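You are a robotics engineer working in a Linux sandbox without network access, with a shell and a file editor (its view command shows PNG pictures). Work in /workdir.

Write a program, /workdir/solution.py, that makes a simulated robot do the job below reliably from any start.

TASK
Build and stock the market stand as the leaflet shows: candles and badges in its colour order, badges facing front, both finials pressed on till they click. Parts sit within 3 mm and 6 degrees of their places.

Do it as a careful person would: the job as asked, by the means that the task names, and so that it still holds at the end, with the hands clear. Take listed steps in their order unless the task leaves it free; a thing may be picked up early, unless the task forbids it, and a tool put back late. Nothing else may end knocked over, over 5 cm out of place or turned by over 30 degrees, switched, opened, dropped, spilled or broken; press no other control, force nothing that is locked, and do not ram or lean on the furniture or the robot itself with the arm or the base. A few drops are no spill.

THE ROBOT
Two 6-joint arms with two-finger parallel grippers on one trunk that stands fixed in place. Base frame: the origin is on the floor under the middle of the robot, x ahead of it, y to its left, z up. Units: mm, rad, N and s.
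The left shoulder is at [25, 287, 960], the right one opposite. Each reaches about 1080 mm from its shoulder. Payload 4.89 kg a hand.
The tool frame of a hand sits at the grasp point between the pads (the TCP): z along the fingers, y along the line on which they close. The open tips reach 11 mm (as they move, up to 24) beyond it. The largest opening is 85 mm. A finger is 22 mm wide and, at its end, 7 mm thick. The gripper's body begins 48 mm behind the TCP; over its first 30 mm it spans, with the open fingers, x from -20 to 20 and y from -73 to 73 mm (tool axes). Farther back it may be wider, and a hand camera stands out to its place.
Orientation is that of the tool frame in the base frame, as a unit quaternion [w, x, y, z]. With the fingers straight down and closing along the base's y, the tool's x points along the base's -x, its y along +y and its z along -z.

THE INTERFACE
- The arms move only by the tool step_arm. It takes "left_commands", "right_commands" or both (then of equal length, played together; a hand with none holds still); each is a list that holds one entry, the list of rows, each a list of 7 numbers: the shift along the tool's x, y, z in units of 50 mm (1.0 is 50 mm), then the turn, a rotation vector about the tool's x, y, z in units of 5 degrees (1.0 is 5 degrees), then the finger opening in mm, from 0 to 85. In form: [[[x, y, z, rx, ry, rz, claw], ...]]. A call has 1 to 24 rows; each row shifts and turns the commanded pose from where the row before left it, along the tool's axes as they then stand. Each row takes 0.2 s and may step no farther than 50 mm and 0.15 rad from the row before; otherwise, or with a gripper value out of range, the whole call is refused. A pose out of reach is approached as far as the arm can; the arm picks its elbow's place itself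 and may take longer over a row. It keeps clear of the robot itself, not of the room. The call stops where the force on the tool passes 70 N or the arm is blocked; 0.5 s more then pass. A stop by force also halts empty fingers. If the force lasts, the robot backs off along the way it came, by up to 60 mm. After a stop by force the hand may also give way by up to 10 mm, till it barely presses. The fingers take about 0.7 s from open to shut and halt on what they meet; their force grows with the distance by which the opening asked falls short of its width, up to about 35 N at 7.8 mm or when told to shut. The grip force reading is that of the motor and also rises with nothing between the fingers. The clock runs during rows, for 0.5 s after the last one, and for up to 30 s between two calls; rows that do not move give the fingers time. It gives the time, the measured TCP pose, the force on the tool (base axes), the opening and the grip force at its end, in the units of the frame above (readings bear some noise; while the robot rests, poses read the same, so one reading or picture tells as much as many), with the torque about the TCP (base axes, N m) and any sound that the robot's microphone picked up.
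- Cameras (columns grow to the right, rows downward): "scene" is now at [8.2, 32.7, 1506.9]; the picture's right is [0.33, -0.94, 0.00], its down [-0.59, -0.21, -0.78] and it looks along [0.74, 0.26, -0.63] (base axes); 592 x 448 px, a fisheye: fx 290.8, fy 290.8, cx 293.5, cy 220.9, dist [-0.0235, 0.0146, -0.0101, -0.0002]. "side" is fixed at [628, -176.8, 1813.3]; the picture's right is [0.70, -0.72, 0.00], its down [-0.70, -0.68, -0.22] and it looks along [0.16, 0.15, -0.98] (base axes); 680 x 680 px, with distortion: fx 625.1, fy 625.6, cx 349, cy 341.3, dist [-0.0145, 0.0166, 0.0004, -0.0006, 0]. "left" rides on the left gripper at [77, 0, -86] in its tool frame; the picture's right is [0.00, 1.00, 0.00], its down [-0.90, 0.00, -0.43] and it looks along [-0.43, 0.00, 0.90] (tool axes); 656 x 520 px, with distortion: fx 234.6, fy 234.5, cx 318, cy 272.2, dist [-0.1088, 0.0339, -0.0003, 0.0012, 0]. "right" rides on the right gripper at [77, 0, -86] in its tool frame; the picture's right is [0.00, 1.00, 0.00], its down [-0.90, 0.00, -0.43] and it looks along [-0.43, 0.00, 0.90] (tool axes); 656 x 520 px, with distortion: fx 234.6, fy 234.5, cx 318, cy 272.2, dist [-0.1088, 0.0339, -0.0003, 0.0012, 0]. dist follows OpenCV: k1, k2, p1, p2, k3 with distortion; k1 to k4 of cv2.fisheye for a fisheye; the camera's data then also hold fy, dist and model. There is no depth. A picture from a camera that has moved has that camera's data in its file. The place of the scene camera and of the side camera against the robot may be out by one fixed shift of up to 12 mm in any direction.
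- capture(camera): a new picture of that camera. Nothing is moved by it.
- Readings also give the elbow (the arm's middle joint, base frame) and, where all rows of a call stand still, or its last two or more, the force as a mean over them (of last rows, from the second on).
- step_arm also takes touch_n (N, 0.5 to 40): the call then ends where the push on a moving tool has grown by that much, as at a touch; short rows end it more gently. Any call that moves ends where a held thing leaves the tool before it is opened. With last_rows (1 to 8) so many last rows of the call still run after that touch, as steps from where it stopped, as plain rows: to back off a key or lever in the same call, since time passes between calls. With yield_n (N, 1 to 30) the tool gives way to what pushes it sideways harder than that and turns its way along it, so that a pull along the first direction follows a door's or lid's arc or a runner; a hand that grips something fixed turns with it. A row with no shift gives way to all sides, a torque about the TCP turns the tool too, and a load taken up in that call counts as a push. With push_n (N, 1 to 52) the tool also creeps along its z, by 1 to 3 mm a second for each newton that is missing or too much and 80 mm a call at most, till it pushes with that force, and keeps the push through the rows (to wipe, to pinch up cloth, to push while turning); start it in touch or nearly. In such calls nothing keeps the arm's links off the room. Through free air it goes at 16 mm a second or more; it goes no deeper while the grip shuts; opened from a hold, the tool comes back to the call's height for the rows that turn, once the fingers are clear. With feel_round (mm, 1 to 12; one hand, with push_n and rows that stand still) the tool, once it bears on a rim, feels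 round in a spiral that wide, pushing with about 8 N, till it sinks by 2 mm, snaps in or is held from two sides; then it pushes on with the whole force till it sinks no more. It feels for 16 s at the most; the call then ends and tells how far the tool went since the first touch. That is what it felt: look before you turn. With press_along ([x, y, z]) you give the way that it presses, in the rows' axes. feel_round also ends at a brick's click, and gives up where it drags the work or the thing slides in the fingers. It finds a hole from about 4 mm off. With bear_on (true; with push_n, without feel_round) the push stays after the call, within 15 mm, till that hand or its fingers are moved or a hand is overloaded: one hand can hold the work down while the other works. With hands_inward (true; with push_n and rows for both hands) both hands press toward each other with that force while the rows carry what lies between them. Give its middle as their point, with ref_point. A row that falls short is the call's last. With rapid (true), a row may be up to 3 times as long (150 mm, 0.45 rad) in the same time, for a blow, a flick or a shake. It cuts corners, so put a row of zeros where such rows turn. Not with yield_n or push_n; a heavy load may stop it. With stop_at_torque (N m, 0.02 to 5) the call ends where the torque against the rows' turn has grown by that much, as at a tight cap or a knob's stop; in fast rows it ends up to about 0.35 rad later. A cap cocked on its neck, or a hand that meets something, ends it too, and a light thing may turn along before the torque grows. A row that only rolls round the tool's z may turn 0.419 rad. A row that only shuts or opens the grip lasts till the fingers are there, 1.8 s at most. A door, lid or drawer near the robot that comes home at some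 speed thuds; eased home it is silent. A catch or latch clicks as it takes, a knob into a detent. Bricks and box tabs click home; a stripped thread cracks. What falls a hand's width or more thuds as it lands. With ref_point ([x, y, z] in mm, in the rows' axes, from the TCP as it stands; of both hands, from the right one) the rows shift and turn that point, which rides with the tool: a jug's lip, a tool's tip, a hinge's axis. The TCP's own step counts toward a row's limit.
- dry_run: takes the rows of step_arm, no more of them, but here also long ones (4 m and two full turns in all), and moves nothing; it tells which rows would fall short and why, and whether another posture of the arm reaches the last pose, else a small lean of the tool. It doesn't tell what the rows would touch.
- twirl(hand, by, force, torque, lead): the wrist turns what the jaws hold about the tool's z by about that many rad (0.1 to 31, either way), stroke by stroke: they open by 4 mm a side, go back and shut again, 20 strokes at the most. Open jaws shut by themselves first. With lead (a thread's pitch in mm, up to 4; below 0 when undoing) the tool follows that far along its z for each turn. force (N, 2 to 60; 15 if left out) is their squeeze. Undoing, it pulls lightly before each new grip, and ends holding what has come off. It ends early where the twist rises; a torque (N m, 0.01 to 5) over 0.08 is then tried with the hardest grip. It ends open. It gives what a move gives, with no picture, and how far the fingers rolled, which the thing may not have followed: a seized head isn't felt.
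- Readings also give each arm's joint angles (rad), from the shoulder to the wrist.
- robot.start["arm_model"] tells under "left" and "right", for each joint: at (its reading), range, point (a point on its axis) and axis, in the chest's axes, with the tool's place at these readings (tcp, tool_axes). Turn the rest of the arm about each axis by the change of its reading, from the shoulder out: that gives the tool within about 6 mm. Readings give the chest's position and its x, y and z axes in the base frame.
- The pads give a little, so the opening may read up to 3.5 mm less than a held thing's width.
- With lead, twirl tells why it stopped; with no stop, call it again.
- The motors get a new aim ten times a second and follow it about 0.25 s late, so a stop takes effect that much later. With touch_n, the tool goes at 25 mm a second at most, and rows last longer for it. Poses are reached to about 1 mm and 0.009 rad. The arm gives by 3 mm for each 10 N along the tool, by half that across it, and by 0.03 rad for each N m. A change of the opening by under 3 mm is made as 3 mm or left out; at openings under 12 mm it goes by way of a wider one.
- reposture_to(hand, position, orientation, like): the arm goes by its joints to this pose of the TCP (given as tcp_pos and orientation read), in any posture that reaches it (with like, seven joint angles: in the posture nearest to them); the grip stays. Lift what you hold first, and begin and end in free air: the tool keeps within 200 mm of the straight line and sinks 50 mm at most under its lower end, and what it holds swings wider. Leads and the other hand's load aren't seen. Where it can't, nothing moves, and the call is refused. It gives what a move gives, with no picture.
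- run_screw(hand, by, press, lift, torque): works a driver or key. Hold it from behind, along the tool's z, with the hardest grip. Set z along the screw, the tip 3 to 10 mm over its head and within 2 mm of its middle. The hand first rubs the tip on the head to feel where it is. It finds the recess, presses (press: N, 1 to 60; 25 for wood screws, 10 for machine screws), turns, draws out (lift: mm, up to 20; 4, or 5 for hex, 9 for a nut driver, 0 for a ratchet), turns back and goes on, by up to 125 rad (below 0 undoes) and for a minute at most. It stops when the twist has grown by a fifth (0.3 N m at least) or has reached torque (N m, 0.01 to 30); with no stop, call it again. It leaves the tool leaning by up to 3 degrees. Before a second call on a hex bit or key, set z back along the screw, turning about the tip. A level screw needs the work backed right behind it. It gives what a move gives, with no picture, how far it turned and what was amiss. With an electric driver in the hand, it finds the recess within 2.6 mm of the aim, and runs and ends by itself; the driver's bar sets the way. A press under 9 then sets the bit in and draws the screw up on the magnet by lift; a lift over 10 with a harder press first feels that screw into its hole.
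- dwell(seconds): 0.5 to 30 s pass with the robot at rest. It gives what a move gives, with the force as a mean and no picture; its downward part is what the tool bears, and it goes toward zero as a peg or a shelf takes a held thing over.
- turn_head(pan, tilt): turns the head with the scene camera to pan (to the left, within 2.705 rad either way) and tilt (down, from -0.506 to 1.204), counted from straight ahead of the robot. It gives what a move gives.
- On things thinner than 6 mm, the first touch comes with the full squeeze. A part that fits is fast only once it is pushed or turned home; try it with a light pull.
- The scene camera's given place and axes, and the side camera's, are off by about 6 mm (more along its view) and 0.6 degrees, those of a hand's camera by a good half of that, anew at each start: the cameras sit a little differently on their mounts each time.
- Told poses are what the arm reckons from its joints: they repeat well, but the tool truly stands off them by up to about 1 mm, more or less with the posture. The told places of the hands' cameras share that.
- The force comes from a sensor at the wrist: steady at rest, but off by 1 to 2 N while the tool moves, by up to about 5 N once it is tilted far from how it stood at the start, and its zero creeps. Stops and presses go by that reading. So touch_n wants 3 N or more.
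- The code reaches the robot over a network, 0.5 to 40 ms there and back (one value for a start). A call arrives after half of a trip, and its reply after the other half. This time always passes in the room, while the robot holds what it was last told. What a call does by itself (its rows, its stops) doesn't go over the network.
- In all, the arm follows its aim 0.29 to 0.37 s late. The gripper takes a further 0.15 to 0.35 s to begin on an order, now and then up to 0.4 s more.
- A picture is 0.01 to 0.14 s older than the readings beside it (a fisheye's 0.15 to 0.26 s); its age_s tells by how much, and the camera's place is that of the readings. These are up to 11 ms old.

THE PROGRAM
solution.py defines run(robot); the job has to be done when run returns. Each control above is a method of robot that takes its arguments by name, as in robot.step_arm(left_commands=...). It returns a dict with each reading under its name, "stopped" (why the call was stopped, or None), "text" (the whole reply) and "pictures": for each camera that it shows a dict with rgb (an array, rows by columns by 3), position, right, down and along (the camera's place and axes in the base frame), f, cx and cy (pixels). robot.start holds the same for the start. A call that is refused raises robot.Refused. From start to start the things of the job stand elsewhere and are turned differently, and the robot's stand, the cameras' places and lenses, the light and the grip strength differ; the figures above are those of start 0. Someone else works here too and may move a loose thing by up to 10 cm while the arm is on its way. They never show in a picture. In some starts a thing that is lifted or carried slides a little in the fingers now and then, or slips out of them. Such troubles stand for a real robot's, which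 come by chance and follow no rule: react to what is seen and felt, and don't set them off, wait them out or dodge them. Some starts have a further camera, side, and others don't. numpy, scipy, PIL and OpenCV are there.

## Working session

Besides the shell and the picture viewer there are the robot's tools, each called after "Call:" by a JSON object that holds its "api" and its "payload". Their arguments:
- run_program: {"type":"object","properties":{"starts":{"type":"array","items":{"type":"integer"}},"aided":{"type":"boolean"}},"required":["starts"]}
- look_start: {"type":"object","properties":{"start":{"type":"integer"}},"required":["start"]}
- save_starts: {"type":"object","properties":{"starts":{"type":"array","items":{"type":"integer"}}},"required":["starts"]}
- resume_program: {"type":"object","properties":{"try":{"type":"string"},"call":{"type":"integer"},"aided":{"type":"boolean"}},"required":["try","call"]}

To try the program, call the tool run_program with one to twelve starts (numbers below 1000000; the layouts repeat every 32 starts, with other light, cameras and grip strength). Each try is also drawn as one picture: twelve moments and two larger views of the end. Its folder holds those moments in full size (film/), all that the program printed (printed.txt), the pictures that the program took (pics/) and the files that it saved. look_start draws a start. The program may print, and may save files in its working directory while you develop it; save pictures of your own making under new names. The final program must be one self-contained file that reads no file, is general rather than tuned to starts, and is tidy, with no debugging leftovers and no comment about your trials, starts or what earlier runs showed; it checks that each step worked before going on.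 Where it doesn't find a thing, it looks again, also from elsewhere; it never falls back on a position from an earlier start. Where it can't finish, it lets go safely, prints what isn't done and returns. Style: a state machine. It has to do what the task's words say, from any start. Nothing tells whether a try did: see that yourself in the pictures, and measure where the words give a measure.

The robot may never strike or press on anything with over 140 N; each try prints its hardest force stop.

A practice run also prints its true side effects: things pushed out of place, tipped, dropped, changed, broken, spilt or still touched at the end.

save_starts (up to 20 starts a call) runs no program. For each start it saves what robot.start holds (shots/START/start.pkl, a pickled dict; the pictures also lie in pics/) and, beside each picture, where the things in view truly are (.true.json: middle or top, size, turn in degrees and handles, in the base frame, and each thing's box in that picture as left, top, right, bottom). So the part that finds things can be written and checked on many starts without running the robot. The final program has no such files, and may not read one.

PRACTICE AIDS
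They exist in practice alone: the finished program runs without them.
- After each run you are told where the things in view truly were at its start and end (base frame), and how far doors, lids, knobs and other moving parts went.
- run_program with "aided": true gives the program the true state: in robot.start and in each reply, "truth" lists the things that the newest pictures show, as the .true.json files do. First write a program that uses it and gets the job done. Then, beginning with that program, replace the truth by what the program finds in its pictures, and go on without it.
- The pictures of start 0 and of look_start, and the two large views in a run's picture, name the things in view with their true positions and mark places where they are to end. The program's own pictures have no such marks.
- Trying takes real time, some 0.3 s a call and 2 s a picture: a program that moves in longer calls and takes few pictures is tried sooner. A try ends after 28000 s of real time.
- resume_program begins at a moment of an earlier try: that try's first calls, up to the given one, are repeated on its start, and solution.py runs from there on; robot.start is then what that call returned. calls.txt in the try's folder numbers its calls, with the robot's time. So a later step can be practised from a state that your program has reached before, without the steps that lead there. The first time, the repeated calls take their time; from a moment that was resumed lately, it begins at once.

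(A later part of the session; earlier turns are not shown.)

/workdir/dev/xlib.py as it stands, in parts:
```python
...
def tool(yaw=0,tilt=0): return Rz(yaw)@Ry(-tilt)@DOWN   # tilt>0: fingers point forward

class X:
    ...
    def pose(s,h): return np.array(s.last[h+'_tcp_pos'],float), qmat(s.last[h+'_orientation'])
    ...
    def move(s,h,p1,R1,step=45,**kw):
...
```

```bash
cd /workdir; grep -E "raw|^grip|^\[|None|touch|stopp" runs/005_start0/printed.txt | grep -vE "^right ->.*None" | cut -c1-330 | head -75; python3 - <<'E'
import pickle,sys,cv2,numpy as np
sys.path.insert(0,'dev')
sh=pickle.load(open('runs/005_start0/shots.pkl','rb'))
rows=[]
for j in (2,4):
    ims=[]
    for i in range(5):
        s=sh[i*5+j]; im=s['rgb'][:,:,::-1]
        im=im[170:430,198:438] if j==2 else im[90:350,198:438]
        ims.append(cv2.resize(im,None,fx=1.65,fy=1.65,interpolation=cv2.INTER_CUBIC))
    rows.append(np.hstack(ims))
cv2.imwrite('v/a.png',np.vstack(rows))
E
```

```text
left -> [ 780  250 1000] got [779.9 249.9 999.6] ang 0.3 F [0.0, 0.2, 0.1] None t 3.1 []
grip 0 0.0 20.7
left -> [780  60 960] got [779.4  59.4 960.8] ang 0.34 F [-0.5, -0.5, 1.4] None t 7.6 []
   raw [0 0 0] [0 0 0] [ 800.3 -299.8  950. ] [0. 0. 0.] [0.4, -0.3, 0.2] None 10.6
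   raw [0 0 0] [0 0 0] [ 800.3 -299.9  950.1] [0. 0. 0.] [0.3, -0.2, 0.3] None 11.4
   raw [0 0 0] [0 0 0] [ 800.3 -299.9  950. ] [0. 0. 0.] [0.5, -0.3, 0.1] None 12.2
   raw [0.  0.3 0. ] [0. 0. 0.] [ 800.3 -299.9  950. ] [0. 0. 0.] [0.5, -0.1, 0.1] None 13.1
   raw [0.  0.3 0. ] [0. 0. 0.] [ 800.3 -299.9  950. ] [0. 0. 0.] [0.3, -0.3, 0.2] None 13.9
   raw [0.  0.3 0. ] [0. 0. 0.] [ 799.9 -298.8  949.8] [0. 0. 0.] [0.5, 0.1, 0.1] None 14.7
   raw [0.  0.3 0. ] [0. 0. 0.] [ 799.9 -298.9  949.8] [0. 0. 0.] [0.3, -0.3, 0.3] None 15.6
   raw [ 0.  -0.3  0. ] [0. 0. 0.] [ 799.9 -298.9  949.8] [0. 0. 0.] [0.6, -0.2, 0.4] None 16.4
   raw [ 0.  -0.3  0. ] [0. 0. 0.] [ 799.9 -298.9  949.8] [0. 0. 0.] [0.7, -0.2, 0.2] None 17.2
   raw [ 0.  -0.3  0. ] [0. 0. 0.] [ 800.2 -299.9  949.9] [0. 0. 0.] [0.5, -0.1, 0.3] None 18.0
   raw [ 0.  -0.3  0. ] [0. 0. 0.] [ 800.2 -299.9  949.9] [0. 0. 0.] [0.2, 0.0, 0.5] None 18.9
   raw [0. 1. 0.] [0. 0. 0.] [ 799.8 -298.8  950. ] [0. 0. 0.] [0.3, -0.1, 0.2] None 19.7
   raw [0. 1. 0.] [0. 0. 0.] [ 799.6 -297.9  949.9] [0. 0. 0.] [0.6, -0.2, 0.1] None 20.5
   raw [ 0. -1.  0.] [0. 0. 0.] [ 799.9 -298.7  950. ] [0. 0. 0.] [0.4, -0.3, 0.2] None 21.4
   raw [ 0. -1.  0.] [0. 0. 0.] [ 800.1 -300.   949.8] [0. 0. 0.] [0.6, -0.1, 0.1] None 22.2
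   raw [0.3 0.  0. ] [0. 0. 0.] [ 800.1 -300.   949.8] [0. 0. 0.] [0.2, 0.2, -0.1] None 23.0
   raw [0.3 0.  0. ] [0. 0. 0.] [ 799.2 -300.3  949.9] [0. 0. 0.] [0.5, 0.1, -0.1] None 23.8
   raw [0.3 0.  0. ] [0. 0. 0.] [ 799.3 -300.3  949.8] [0. 0. 0.] [0.5, 0.0, -0.2] None 24.7
   raw [-0.3  0.   0. ] [0. 0. 0.] [ 799.2 -300.3  949.8] [0. 0. 0.] [0.6, 0.0, -0.2] None 25.5
   raw [-0.3  0.   0. ] [0. 0. 0.] [ 799.3 -300.3  949.8] [0. 0. 0.] [0.5, 0.4, 0.0] None 26.3
   raw [-0.3  0.   0. ] [0. 0. 0.] [ 800.1 -299.9  949.6] [0. 0. 0.] [0.0, 0.0, 0.1] None 27.1
   raw [0. 0. 0.] [0.2 0.  0.2] [ 800.1 -299.9  949.7] [0. 0. 0.] [0.1, -0.3, -0.3] None 28.0
   raw [0. 0. 0.] [0.2 0.  0.2] [ 800.  -300.   949.7] [-0.46 -0.11 -0.46] [0.5, -0.2, 0.0] None 28.8
   raw [0. 0. 0.] [-0.2  0.  -0.2] [ 800.1 -299.7  949.7] [0. 0. 0.] [0.8, -0.1, 0.2] None 29.6
   raw [0. 0. 0.] [-0.2  0.  -0.2] [ 800.1 -300.   949.7] [0. 0. 0.] [0.4, 0.1, 0.2] None 30.5
   raw [  0. 135.   0.] [0. 0. 0.] [ 799.4 -164.7  949.8] [-0.11  0.    0.11] [0.7, -0.3, -0.2] None 31.8
   raw [0 0 0] [0 0 0] [ 799.3 -164.7  949.8] [0. 0. 0.] [0.4, -0.6, 0.0] None 32.7
   raw [   0. -135.    0.] [0. 0. 0.] [ 800.4 -300.2  950.2] [0.23 0.   0.  ] [0.8, 0.4, 0.4] None 33.9
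   raw [0 0 0] [0 0 0] [ 800.5 -300.   950. ] [0. 0. 0.] [0.5, 0.1, 0.8] None 34.7
   raw [  0. 135.   0.] [0. 0. 0.] [ 800.5 -166.2  950.2] [0. 0. 0.] [0.2, -0.2, 0.0] None 36.8
   raw [0 0 0] [0 0 0] [ 800.1 -165.4  949.9] [0. 0. 0.] [0.3, 0.0, 0.1] None 38.5
   raw [   0. -135.    0.] [0. 0. 0.] [ 800.1 -300.3  949.8] [0.11 0.   0.  ] [1.0, 0.4, -0.5] None 39.9
   raw [0 0 0] [0 0 0] [ 800.1 -300.1  950. ] [0. 0. 0.] [0.5, 0.4, 0.0] None 40.7
grip 0 2.0 28.7
[1.2, 0.3, 0.3] [-0.04, 0.14, 0.0]
right -> [ 760.  -276.4  810. ] got [ 760.8 -276.2  824.4] ang 0.14 F [0.9, -0.3, 1.2] stopped in row 6 (right hand): the force on the tool changed by as much as was asked; the commanded pose now lies on the row's line, as far along as the tool got t 63.2 []
grip 16 16.0 0.1
grip 0 22.0 34.9
[0.7, -0.1, 0.9] [0.0, 0.08, 0.0]
right -> [ 825. -218.  820.] got [ 825.4 -217.   822. ] ang 0.41 F [0.3, -0.2, 1.5] stopped in row 6 (right hand): the force on the tool changed by as much as was asked; the commanded pose now lies on the row's line, as far along as the tool got t 88.0 []
grip 36 36.5 0.0
grip 0 20.0 34.6
[0.5, 0.0, 0.4] [-0.01, 0.06, -0.01]
right -> [ 910.  -215.5  779. ] got [ 909.6 -214.8  780.8] ang 0.34 F [0.7, -0.2, 1.2] stopped in row 6 (right hand): the force on the tool changed by as much as was asked; the commanded pose now lies on the row's line, as far along as the tool got t 113.0 []
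grip 34 34.0 0.2
grip 0 8.8 35.0
[1.6, -0.5, 1.1] [0.04, 0.24, 0.02]
right -> [ 965. -340.  828.] got [ 965.3 -340.4  844.2] ang 0.17 F [1.5, -0.6, 0.9] stopped in row 5 (right hand): the force on the tool changed by as much as was asked; the commanded pose now lies on the row's line, as far along as the tool got t 139.3 []
grip 24 24.0 0.1
grip 0 8.0 35.1
[1.5, -0.3, 1.0] [0.03, 0.25, 0.02]
grip 24 24.5 0.0
```

View /workdir/v/a.png

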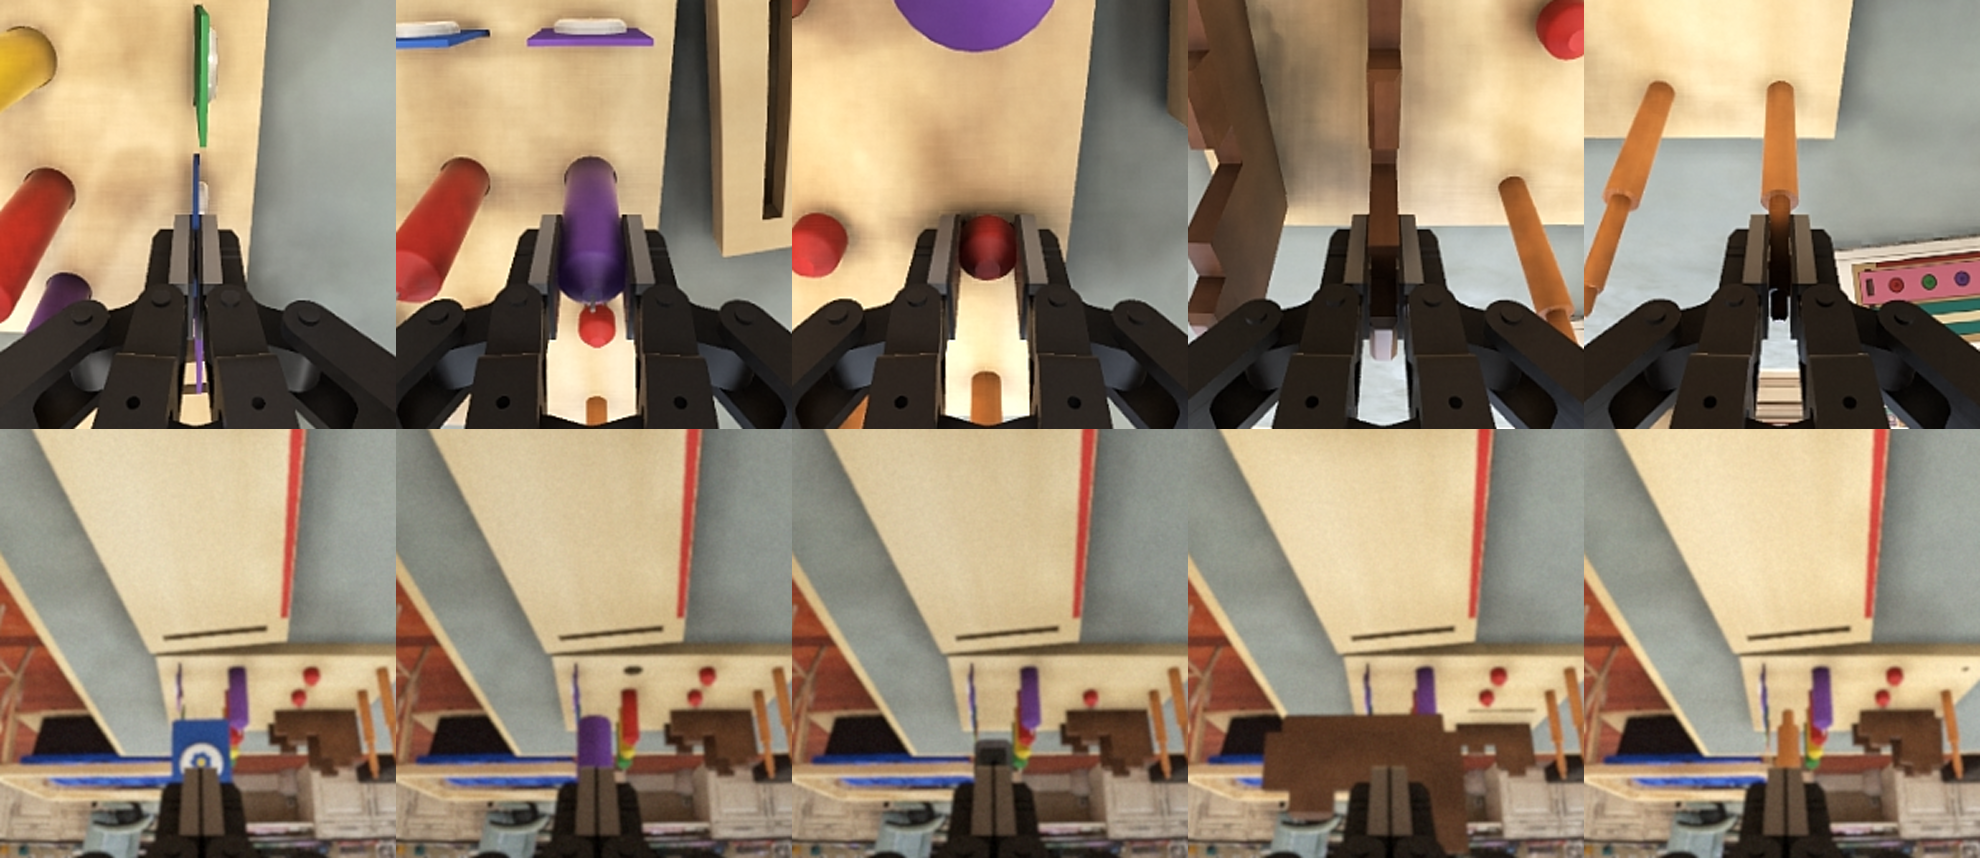

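```bash
cd /workdir; cat > dev/x3.py <<'E'
def run(robot):
    x=X(robot); np.set_printoptions(suppress=True,precision=2)
    rng=np.random.default_rng(0); log=[]
    x.move('right',[800,-150,950],tool(20,15))
    cp,cR=x.pose('right')
    def raw(tag,rows,**kw):
        nonlocal cp,cR
        out=[]
        for r in rows:
            r=np.array(r,float); out.append([*(cR.T@r[:3]/50),*(cR.T@r[3:]/5),85.])
            cp=cp+r[:3]; cR=Rot.from_rotvec(np.radians(r[3:])).as_matrix()@cR
        x.last=robot.step_arm(right_commands=[[list(map(float,o)) for o in out]],**kw)
        p,R=x.pose('right'); e=p-cp; a=np.degrees(Rot.from_matrix(R@cR.T).as_rotvec())
        log.append((tag,np.sum(rows,0),e,a,x.last['right_joint angles'],x.last['t']))
        print(tag,np.sum(rows,0),e,a,x.last['t'],x.last['stopped'])
    for size in (1,2,4,10):
        for i in range(4):
            d=rng.normal(size=3); d*=size/np.linalg.norm(d)
            raw(f'r{size}',[[*d,0,0,0]]); raw(f'r{size}',[[*-d,0,0,0]])
    for st in (0.5,1,2.5):
        for i in range(6): raw(f'z{st}',[[0,0,-st,0,0,0]])
        raw('up',[[0,0,6*st,0,0,0]])
    for i in range(6): raw('touch',[[0,0,-1,0,0,0]]*4,touch_n=8)
    raw('up',[[0,0,24,0,0,0]])
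    for d in [.3]*4+[-.3]*4: raw('ty',[[0,d,0,0,0,0]],touch_n=8)
    for d in [.3]*4+[-.3]*4: raw('yield',[[0,d,0,0,0,0]],yield_n=30)
    for i in range(4): raw('yieldz',[[0,0,-1,0,0,0]]*3,yield_n=30)
    for d in [.3]*4+[-.3]*4: raw('back',[[0,d,3,0,0,0],[0,0,-3,0,0,0]])
    for d in [.1]*4+[-.1]*4: raw('rot',[[0,0,0,0,2,d],[0,0,0,0,-2,0]])
    raw('up',[[0,0,40,0,0,0]]*4)
    for d in [.3]*2: raw('push',[[0,d,0,0,0,0]],push_n=3,press_along=list(map(float,cR.T@[0,0,-1])))
    print(x.last['text'])
    pickle.dump(log,open('log.pkl','wb'))
E
cat dev/xlib.py dev/x3.py > solution.py
```

```text
(no output)
```

Call:
{"api": "run_program", "payload": {"starts": [0], "aided": true}}

```text
start 0: the program ran to its end; ended at 93 s after 100 calls; force stops 0; side effects: none; picture: runs/006_start0/film.png
truly, at the start (base frame, mm): stall stand base middle [777.0, -14.0, 750.0], turned 99.0 degrees; stepped side middle [950.0, -340.0, 794.0], turned -90.0 degrees; stepped side middle [950.0, -395.0, 794.0], turned -90.0 degrees; badge shelf middle [847.0, 276.0, 762.0], turned -1.0 degrees; candle shelf middle [848.0, 366.0, 762.0], turned -1.0 degrees; badge card middle [757.0, -276.0, 772.0], turned -90.0 degrees; badge card middle [757.0, -392.0, 772.0], turned -90.0 degrees; badge card middle [757.0, -218.0, 772.0], turned -90.0 degrees; badge card middle [757.0, -334.0, 772.0], turned -90.0 degrees; stall candle middle [825.0, -334.0, 786.0], turned -90.0 degrees; stall candle middle [825.0, -218.0, 786.0], turned -90.0 degrees; stall candle middle [825.0, -392.0, 786.0], turned -90.0 degrees; stall candle middle [825.0, -276.0, 786.0], turned -90.0 degrees; sign post middle [995.0, -215.0, 809.0], turned -90.0 degrees; sign post middle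 [995.0, -275.0, 809.0], turned -90.0 degrees; stall sign middle [846.0, 201.0, 774.0], turned -1.0 degrees
truly, at the end (base frame, mm): stall stand base middle [777.0, -14.0, 750.0], turned 99.0 degrees; stepped side middle [950.0, -340.0, 794.0], turned -90.0 degrees; stepped side middle [950.0, -395.0, 794.0], turned -90.0 degrees; badge shelf middle [847.0, 276.0, 762.0], turned -1.0 degrees; candle shelf middle [848.0, 366.0, 762.0], turned -1.0 degrees; badge card middle [757.0, -276.0, 772.0], turned -90.0 degrees; badge card middle [757.0, -392.0, 772.0], turned -90.0 degrees; badge card middle [757.0, -218.0, 772.0], turned -90.0 degrees; badge card middle [757.0, -334.0, 772.0], turned -90.0 degrees; stall candle middle [825.0, -334.0, 786.0], turned -90.0 degrees; stall candle middle [825.0, -218.0, 786.0], turned -90.0 degrees; stall candle middle [825.0, -392.0, 786.0], turned -90.0 degrees; stall candle middle [825.0, -276.0, 786.0], turned -90.0 degrees; sign post middle [995.0, -215.0, 809.0], turned -90.0 degrees; sign post middle [995.0, -275.0, 809.0], turned -90.0 degrees; stall sign middle [846.0, 201.0, 774.0], turned -1.0 degrees
[-0.5 -0.6 -0.7] [ 0.12 -0.11  0.14] 71.3 None
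yieldz [ 0  0 -3  0  0  0] [-0.6 -0.7 -1.1] [ 0.12 -0.11  0.14] 72.5 None
yieldz [ 0  0 -3  0  0  0] [-0.7 -0.7 -1.1] [ 0.12 -0.11  0.14] 73.7 None
back [0.  0.3 0.  0.  0.  0. ] [-0.7 -1.  -1.4] [ 0.12 -0.11  0.14] 74.7 None
back [0.  0.3 0.  0.  0.  0. ] [-0.8 -0.1 -0.9] [ 0.12 -0.11  0.14] 75.8 None
back [0.  0.3 0.  0.  0.  0. ] [-0.9 -0.4 -1.2] [ 0.12 -0.11  0.14] 76.8 None
back [0.  0.3 0.  0.  0.  0. ] [-0.9 -0.7 -1.3] [ 0.12 -0.11  0.14] 77.8 None
back [ 0.  -0.3  0.   0.   0.   0. ] [-0.9 -0.4 -1.2] [ 0.12 -0.11  0.14] 78.8 None
back [ 0.  -0.3  0.   0.   0.   0. ] [-1.1 -0.9 -1.4] [ 0.12 -0.11  0.14] 79.9 None
back [ 0.  -0.3  0.   0.   0.   0. ] [-1.1 -0.7 -1.5] [ 0.12 -0.11  0.14] 80.9 None
back [ 0.  -0.3  0.   0.   0.   0. ] [-1.1 -0.4 -1.5] [ 0.12 -0.11  0.14] 81.9 None
rot [0.  0.  0.  0.  0.  0.1] [-1.1 -0.4 -1.7] [-0.01 -0.25  0.36] 83.1 None
rot [0.  0.  0.  0.  0.  0.1] [-1.  -0.7 -1.1] [-0.01 -0.25  0.26] 84.1 None
rot [0.  0.  0.  0.  0.  0.1] [-0.8 -0.6 -0.9] [-0.18  0.07  0.16] 85.1 None
rot [0.  0.  0.  0.  0.  0.1] [-0.9 -0.6 -1.6] [ 0.21 -0.09 -0.02] 86.2 None
rot [ 0.   0.   0.   0.   0.  -0.1] [-0.8 -0.6 -1.7] [-0.18  0.07  0.16] 87.2 None
rot [ 0.   0.   0.   0.   0.  -0.1] [-0.9 -0.7 -1.4] [-0.07  0.09  0.27] 88.2 None
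rot [ 0.   0.   0.   0.   0.  -0.1] [-0.8 -0.7 -1.2] [-0.03 -0.14  0.36] 89.2 None
rot [ 0.   0.   0.   0.   0.  -0.1] [-1.1 -0.7 -1.4] [ 0.24 -0.32  0.38] 90.3 None
up [  0   0 160   0   0   0] [-1.  -0.8 -0.8] [ 0.24 -0.32  0.38] 91.7 None
push [0.  0.3 0.  0.  0.  0. ] [-1.3 -0.9 -2.6] [ 0.24 -0.32  0.38] 92.5 None
push [0.  0.3 0.  0.  0.  0. ] [-1.5 -0.2 -3.6] [ 0.24 -0.32  0.38] 93.3 None
t: 93.3
left_tcp_pos: [538.7, 155.2, 1026.4]
left_orientation: [-0.001, -0.001, 1.0, 0.001]
left_force: [0.7, 0.1, -0.2]
left_torque: [-0.02, 0.11, 0.0]
left_opening: 85.2
left_grip_force: 0.0
left_joint angles: [0.258, 0.131, 0.0, 1.733, 1.862, 1.571, 0.26]
left_elbow: [112.1, 399.0, 1381.0]
right_tcp_pos: [797.7, -149.1, 1093.9]
right_orientation: [0.13, -0.174, 0.976, 0.025]
right_force: [1.2, -0.2, 1.0]
right_torque: [0.01, 0.19, 0.0]
right_opening: 85.2
right_grip_force: 0.0
right_joint angles: [0.164, 0.548, 0.0, 1.075, 1.883, 1.518, -0.183]
right_elbow: [277.8, -377.2, 1323.1]
right joints allow a turn about the tool's z of: [3.142, -2.793]
chest position: [0.0, 0.1, 959.9]
chest axes: [[1.0, 0.0, 0.0], [0.0, 1.0, 0.0], [0.0, 0.0, 1.0]]
head pan, tilt: [0.333, 0.677]
```

```bash
cd /workdir; cat runs/006_start0/printed.txt | head -105 | sed 's/ 0\.  *0\.  *0\. *\]/]/; s/None//; s/  */ /g' | cut -c1-200
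```

```text
right -> [ 800 -150 950] got [ 799.2 -149.5 949.5] ang 0.23 F [0.9, 0.0, 0.6] t 2.3 []
r1 [ 0.19 -0.2 0.96 ] [ 0.61 -0.2 -0.06] [ 0.12 -0.11 0.14] 3.1 
r1 [-0.19 0.2 -0.96 ] [ 0.9 -0.4 1. ] [ 0.12 -0.11 0.14] 3.9 
r1 [ 0.16 -0.82 0.55 ] [ 0.34 -0.48 0.35] [ 0.12 -0.11 0.14] 4.8 
r1 [-0.16 0.82 -0.55 ] [ 0.2 -0.2 -0.1] [ 0.12 -0.11 0.14] 5.6 
r1 [ 0.74 0.54 -0.4 ] [ 0.16 -0.04 0.4 ] [ 0.12 -0.11 0.14] 6.4 
r1 [-0.74 -0.54 0.4 ] [ 0.1 -0.1 0.8] [ 0.12 -0.11 0.14] 7.3 
r1 [-0.9 -0.44 0.03 ] [0.4 0.04 0.57] [ 0.12 -0.11 0.14] 8.1 
r1 [ 0.9 0.44 -0.03 ] [ 0.1 -0.2 0.5] [ 0.12 -0.11 0.14] 8.9 
r2 [-1.76 -0.17 -0.94 ] [ 0.46 -0.23 0.74] [ 0.12 -0.11 0.14] 9.7 
r2 [1.76 0.17 0.94] [0.4 0. 0. ] [ 0.12 -0.11 0.14] 10.6 
r2 [-1.52 -1.13 -0.66 ] [ 0.22 -0.37 0.56] [ 0.12 -0.11 0.14] 11.4 
r2 [1.52 1.13 0.66] [ 0.5 -0.6 -0.1] [ 0.12 -0.11 0.14] 12.2 
r2 [ 0.73 1.85 -0.23 ] [ 0.37 -0.35 -0.07] [ 0.12 -0.11 0.14] 13.1 
r2 [-0.73 -1.85 0.23 ] [ 0.8 -0.6 -0.3] [ 0.12 -0.11 0.14] 13.9 
r2 [ 1.75 -0.85 0.45 ] [ 0.25 -0.35 0.45] [ 0.12 -0.11 0.14] 14.7 
r2 [-1.75 0.85 -0.45 ] [ 0.6 -0.8 0.7] [ 0.12 -0.11 0.14] 15.5 
r4 [ 3.08 0.32 -2.53 ] [0.52 0.18 0.23] [ 0.12 -0.11 0.14] 16.4 
r4 [-3.08 -0.32 2.53 ] [ 0.7 -0.7 -0.3] [ 0.12 -0.11 0.14] 17.2 
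r4 [-3.5 -1.74 0.84 ] [ 0.2 -0.16 0.06] [ 0.12 -0.11 0.14] 18.0 
r4 [ 3.5 1.74 -0.84 ] [ 0.7 -0.7 -0.2] [ 0.12 -0.11 0.14] 18.9 
r4 [-3.87 -0.8 -0.61 ] [ 0.27 -0.1 0.71] [ 0.12 -0.11 0.14] 19.7 
r4 [3.87 0.8 0.61] [ 0.7 -0.7 0. ] [-0.01 -0. 0.11] 20.5 
r4 [3.17 1.26 2.08] [ 0.53 -0.76 0.22] [ 0.12 -0.11 0.14] 21.3 
r4 [-3.17 -1.26 -2.08 ] [ 0.8 -0.5 0.1] [ 0.12 -0.11 0.14] 22.2 
r10 [-6.35 -1.26 7.62 ] [ 0.45 -0.14 -0.02] [ 0.12 -0.11 0.14] 23.0 
r10 [ 6.35 1.26 -7.62 ] [ 0.7 -0.5 0.5] [ 0.12 -0.11 0.14] 23.8 
r10 [ 6.04 -5.09 6.13 ] [0.56 0.29 0.57] [ 0.12 -0.11 0.14] 24.6 
r10 [-6.04 5.09 -6.13 ] [ 0.5 -0.6 0.3] [ 0.12 -0.11 0.14] 25.5 
r10 [8.53 4.95 1.68] [ 0.47 -0.35 -0.28] [-0.01 -0. 0.11] 26.3 
r10 [-8.53 -4.95 -1.68 ] [ 0.6 -0.5 0.3] [ 0.12 -0.11 0.14] 27.1 
r10 [-1.27 5.92 7.96 ] [ 0.97 -0.52 0.54] [ 0.12 -0.11 0.14] 28.0 
r10 [ 1.27 -5.92 -7.96 ] [ 0.3 -0.3 0.1] [ 0.12 -0.11 0.14] 28.8 
z0.5 [ 0. 0. -0.5 ] [ 0.3 -0.2 0.7] [ 0.12 -0.11 0.14] 29.6 
z0.5 [ 0. 0. -0.5 ] [ 0.4 -0.5 0.2] [ 0.12 -0.11 0.14] 30.4 
z0.5 [ 0. 0. -0.5 ] [ 0.4 -0.5 0.6] [ 0.12 -0.11 0.14] 31.3 
z0.5 [ 0. 0. -0.5 ] [ 0.4 -0.5 0.2] [ 0.12 -0.11 0.14] 32.1 
z0.5 [ 0. 0. -0.5 ] [ 0.4 -0.5 0.6] [ 0.12 -0.11 0.14] 32.9 
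z0.5 [ 0. 0. -0.5 ] [ 0.4 -0.3 0.1] [ 0.12 -0.11 0.14] 33.8 
up [0. 0. 3.] [ 0. -0.2 0.3] [ 0.12 -0.11 0.14] 34.6 
z1 [ 0 0 -1 0 0 0] [ 0.3 -0.4 0.2] [ 0.12 -0.11 0.14] 35.4 
z1 [ 0 0 -1 0 0 0] [ 0.2 -0.4 0.2] [ 0.12 -0.11 0.14] 36.2 
z1 [ 0 0 -1 0 0 0] [ 0.4 -0.4 0. ] [ 0.12 -0.11 0.14] 37.1 
z1 [ 0 0 -1 0 0 0] [ 0.5 -0.5 0.2] [ 0.12 -0.11 0.14] 37.9 
z1 [ 0 0 -1 0 0 0] [ 0.3 -0.4 0.2] [ 0.12 -0.11 0.14] 38.7 
z1 [ 0 0 -1 0 0 0] [ 0.4 -0.4 0.2] [ 0.12 -0.11 0.14] 39.5 
up [0 0 6 0 0 0] [ 0.2 -0.4 -0.2] [ 0.12 -0.11 0.14] 40.4 
z2.5 [ 0. 0. -2.5 ] [ 0.4 -0.2 0.3] [ 0.12 -0.11 0.14] 41.2 
z2.5 [ 0. 0. -2.5 ] [ 0.4 -0.4 -0.2] [ 0.12 -0.11 0.14] 42.0 
z2.5 [ 0. 0. -2.5 ] [ 0.2 -0.1 0.2] [ 0.12 -0.11 0.14] 42.9 
z2.5 [ 0. 0. -2.5 ] [ 0.3 -0.1 -0.4] [ 0.12 -0.11 0.14] 43.7 
z2.5 [ 0. 0. -2.5 ] [ 0.2 -0.1 0.2] [ 0.12 -0.11 0.14] 44.5 
z2.5 [ 0. 0. -2.5 ] [ 0.1 -0.4 0.7] [ 0.12 -0.11 0.14] 45.3 
up [ 0. 0. 15. ] [ 0.3 -0.4 -0.3] [ 0.12 -0.11 0.14] 46.2 
touch [ 0 0 -4 0 0 0] [ 0.4 -0.4 0.1] [ 0.12 -0.11 0.14] 47.6 
touch [ 0 0 -4 0 0 0] [ 0.3 -0.3 -0.3] [ 0.12 -0.11 0.14] 49.0 
touch [ 0 0 -4 0 0 0] [ 0.4 -0.1 -0.5] [ 0.12 -0.11 0.14] 50.5 
touch [ 0 0 -4 0 0 0] [ 0.2 -0.2 -0.3] [ 0.12 -0.11 0.14] 51.9 
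touch [ 0 0 -4 0 0 0] [ 0.4 -0.3 -0.5] [ 0.12 -0.11 0.14] 53.3 
touch [ 0 0 -4 0 0 0] [ 0.2 -0.5 -1.3] [ 0.12 -0.11 0.14] 54.7 
up [ 0 0 24 0 0 0] [-0.6 -0.6 -0.7] [ 0.12 -0.11 0.14] 55.6 
ty [0. 0.3 0. ] [ 0.1 -0.7 -0.7] [ 0.12 -0.11 0.14] 56.4 
ty [0. 0.3 0. ] [ 0.2 -1. -0.7] [ 0.12 -0.11 0.14] 57.2 
ty [0. 0.3 0. ] [-0.1 -0.3 -0.8] [ 0.12 -0.11 0.14] 58.0 
ty [0. 0.3 0. ] [-0.1 -0.6 -0.9] [ 0.12 -0.11 0.14] 58.9 
ty [ 0. -0.3 0. ] [-0.1 -0.3 -0.9] [ 0.12 -0.11 0.14] 59.7 
ty [ 0. -0.3 0. ] [-0.1 -0. -0.9] [ 0.12 -0.11 0.14] 60.5 
ty [ 0. -0.3 0. ] [ 0.3 -0.7 -0.7] [ 0.12 -0.11 0.14] 61.4 
ty [ 0. -0.3 0. ] [ 0.2 -0.3 -0.7] [ 0.12 -0.11 0.14] 62.2 
yield [0. 0.3 0. ] [ 0.2 -0.6 -0.7] [ 0.12 -0.11 0.14] 63.0 
yield [0. 0.3 0. ] [ 0.2 -1. -0.7] [ 0.12 -0.11 0.14] 63.8 
yield [0. 0.3 0. ] [-0.1 -0.5 -0.7] [ 0.12 -0.11 0.14] 64.7 
yield [0. 0.3 0. ] [-0.1 -0.8 -0.7] [ 0.12 -0.11 0.14] 65.5 
yield [ 0. -0.3 0. ] [-0.1 -0.5 -0.8] [ 0.12 -0.11 0.14] 66.3 
yield [ 0. -0.3 0. ] [-0.1 -0.2 -0.7] [ 0.12 -0.11 0.14] 67.2 
yield [ 0. -0.3 0. ] [ 0.3 -0.7 -0.7] [ 0.12 -0.11 0.14] 68.0 
yield [ 0. -0.3 0. ] [ 0.3 -0.3 -0.6] [ 0.12 -0.11 0.14] 68.8 
yieldz [ 0 0 -3 0 0 0] [-0.6 -0.4 -0.7] [ 0.12 -0.11 0.14] 70.0 
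yieldz [ 0 0 -3 0 0 0] [-0.5 -0.6 -0.7] [ 0.12 -0.11 0.14] 71.3 
yieldz [ 0 0 -3 0 0 0] [-0.6 -0.7 -1.1] [ 0.12 -0.11 0.14] 72.5 
yieldz [ 0 0 -3 0 0 0] [-0.7 -0.7 -1.1] [ 0.12 -0.11 0.14] 73.7 
back [0. 0.3 0. ] [-0.7 -1. -1.4] [ 0.12 -0.11 0.14] 74.7 
back [0. 0.3 0. ] [-0.8 -0.1 -0.9] [ 0.12 -0.11 0.14] 75.8 
back [0. 0.3 0. ] [-0.9 -0.4 -1.2] [ 0.12 -0.11 0.14] 76.8 
back [0. 0.3 0. ] [-0.9 -0.7 -1.3] [ 0.12 -0.11 0.14] 77.8 
back [ 0. -0.3 0. ] [-0.9 -0.4 -1.2] [ 0.12 -0.11 0.14] 78.8 
back [ 0. -0.3 0. ] [-1.1 -0.9 -1.4] [ 0.12 -0.11 0.14] 79.9 
back [ 0. -0.3 0. ] [-1.1 -0.7 -1.5] [ 0.12 -0.11 0.14] 80.9 
back [ 0. -0.3 0. ] [-1.1 -0.4 -1.5] [ 0.12 -0.11 0.14] 81.9 
rot [0. 0. 0. 0. 0. 0.1] [-1.1 -0.4 -1.7] [-0.01 -0.25 0.36] 83.1 
rot [0. 0. 0. 0. 0. 0.1] [-1. -0.7 -1.1] [-0.01 -0.25 0.26] 84.1 
rot [0. 0. 0. 0. 0. 0.1] [-0.8 -0.6 -0.9] [-0.18 0.07 0.16] 85.1 
rot [0. 0. 0. 0. 0. 0.1] [-0.9 -0.6 -1.6] [ 0.21 -0.09 -0.02] 86.2 
rot [ 0. 0. 0. 0. 0. -0.1] [-0.8 -0.6 -1.7] [-0.18 0.07 0.16] 87.2 
rot [ 0. 0. 0. 0. 0. -0.1] [-0.9 -0.7 -1.4] [-0.07 0.09 0.27] 88.2 
rot [ 0. 0. 0. 0. 0. -0.1] [-0.8 -0.7 -1.2] [-0.03 -0.14 0.36] 89.2 
rot [ 0. 0. 0. 0. 0. -0.1] [-1.1 -0.7 -1.4] [ 0.24 -0.32 0.38] 90.3 
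up [ 0 0 160 0 0 0] [-1. -0.8 -0.8] [ 0.24 -0.32 0.38] 91.7 
push [0. 0.3 0. ] [-1.3 -0.9 -2.6] [ 0.24 -0.32 0.38] 92.5 
push [0. 0.3 0. ] [-1.5 -0.2 -3.6] [ 0.24 -0.32 0.38] 93.3 
t: 93.3
left_tcp_pos: [538.7, 155.2, 1026.4]
left_orientation: [-0.001, -0.001, 1.0, 0.001]
left_force: [0.7, 0.1, -0.2]
left_torque: [-0.02, 0.11, 0.0]
```

```bash
cd /workdir; python3 - <<'E'
import pickle,numpy as np
np.set_printoptions(suppress=True,precision=3,linewidth=200)
log=pickle.load(open('runs/006_start0/log.pkl','rb'))
cp=np.array([799.2,-149.5,949.5]); A=[]
for tag,d,e,a,q,t in log[:80]:
    cp=cp+d[:3]; p=cp+e
    tang=lambda p:np.arctan2(p[1]+420,p[0]-60)*787
    A.append((tang(cp)-275,tang(p)-275,*q))
A=np.array(A)
o=np.argsort(A[:,0])
print(np.c_[A[o,0],A[o,1],A[o,2]][::2].T)
for j in (2,3,5,6,7,8): print(j,np.unique(A[:,j]))
E
```

```text
[[-5.745  0.257  0.542  0.829  1.08   1.08   1.08   1.08   1.08   1.08   1.08   1.08   1.08   1.08   1.08   1.08   1.08   1.08   1.08   1.08   1.08   1.08   1.08   1.08   1.08   1.08   1.08   1.08
   1.08   1.172  1.362  1.362  1.53   1.643  1.643  1.925  1.925  2.089  2.206  2.777]
 [-5.655 -0.312  0.116  0.43   0.123  0.345  0.242  0.824  0.695  0.345  0.183  0.371  0.602  0.661  0.473  0.473  0.918  0.918  0.602  0.695  0.636  0.439  0.567  0.755  0.824  0.542  0.663  0.688
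   0.695  0.282  0.602  0.67   1.151  1.49   0.636  1.678  1.49   1.798  1.49   2.291]
 [ 0.155  0.162  0.162  0.164  0.164  0.164  0.164  0.164  0.164  0.164  0.164  0.164  0.164  0.164  0.164  0.164  0.164  0.164  0.164  0.164  0.164  0.164  0.164  0.164  0.164  0.164  0.164  0.164
   0.164  0.164  0.164  0.164  0.164  0.166  0.164  0.166  0.166  0.164  0.166  0.168]]
2 [0.155 0.162 0.164 0.166 0.168 0.173]
3 [0.611 0.623 0.628 0.63  0.632 0.634 0.635 0.637 0.639 0.641 0.642 0.644 0.646 0.648 0.653 0.654 0.656]
5 [1.276 1.292 1.3   1.306 1.311 1.312 1.314 1.316 1.318 1.319 1.321 1.323 1.325 1.326 1.328 1.332 1.333 1.335 1.337 1.34  1.346]
6 [2.185 2.187 2.196 2.201 2.203 2.204 2.206 2.208 2.21  2.211 2.213 2.215 2.217 2.218 2.222 2.224 2.227 2.229 2.232 2.236 2.238 2.241 2.25  2.258]
7 [1.518 1.52  1.522 1.524]
8 [-0.185 -0.178 -0.176 -0.175 -0.173 -0.169]
```

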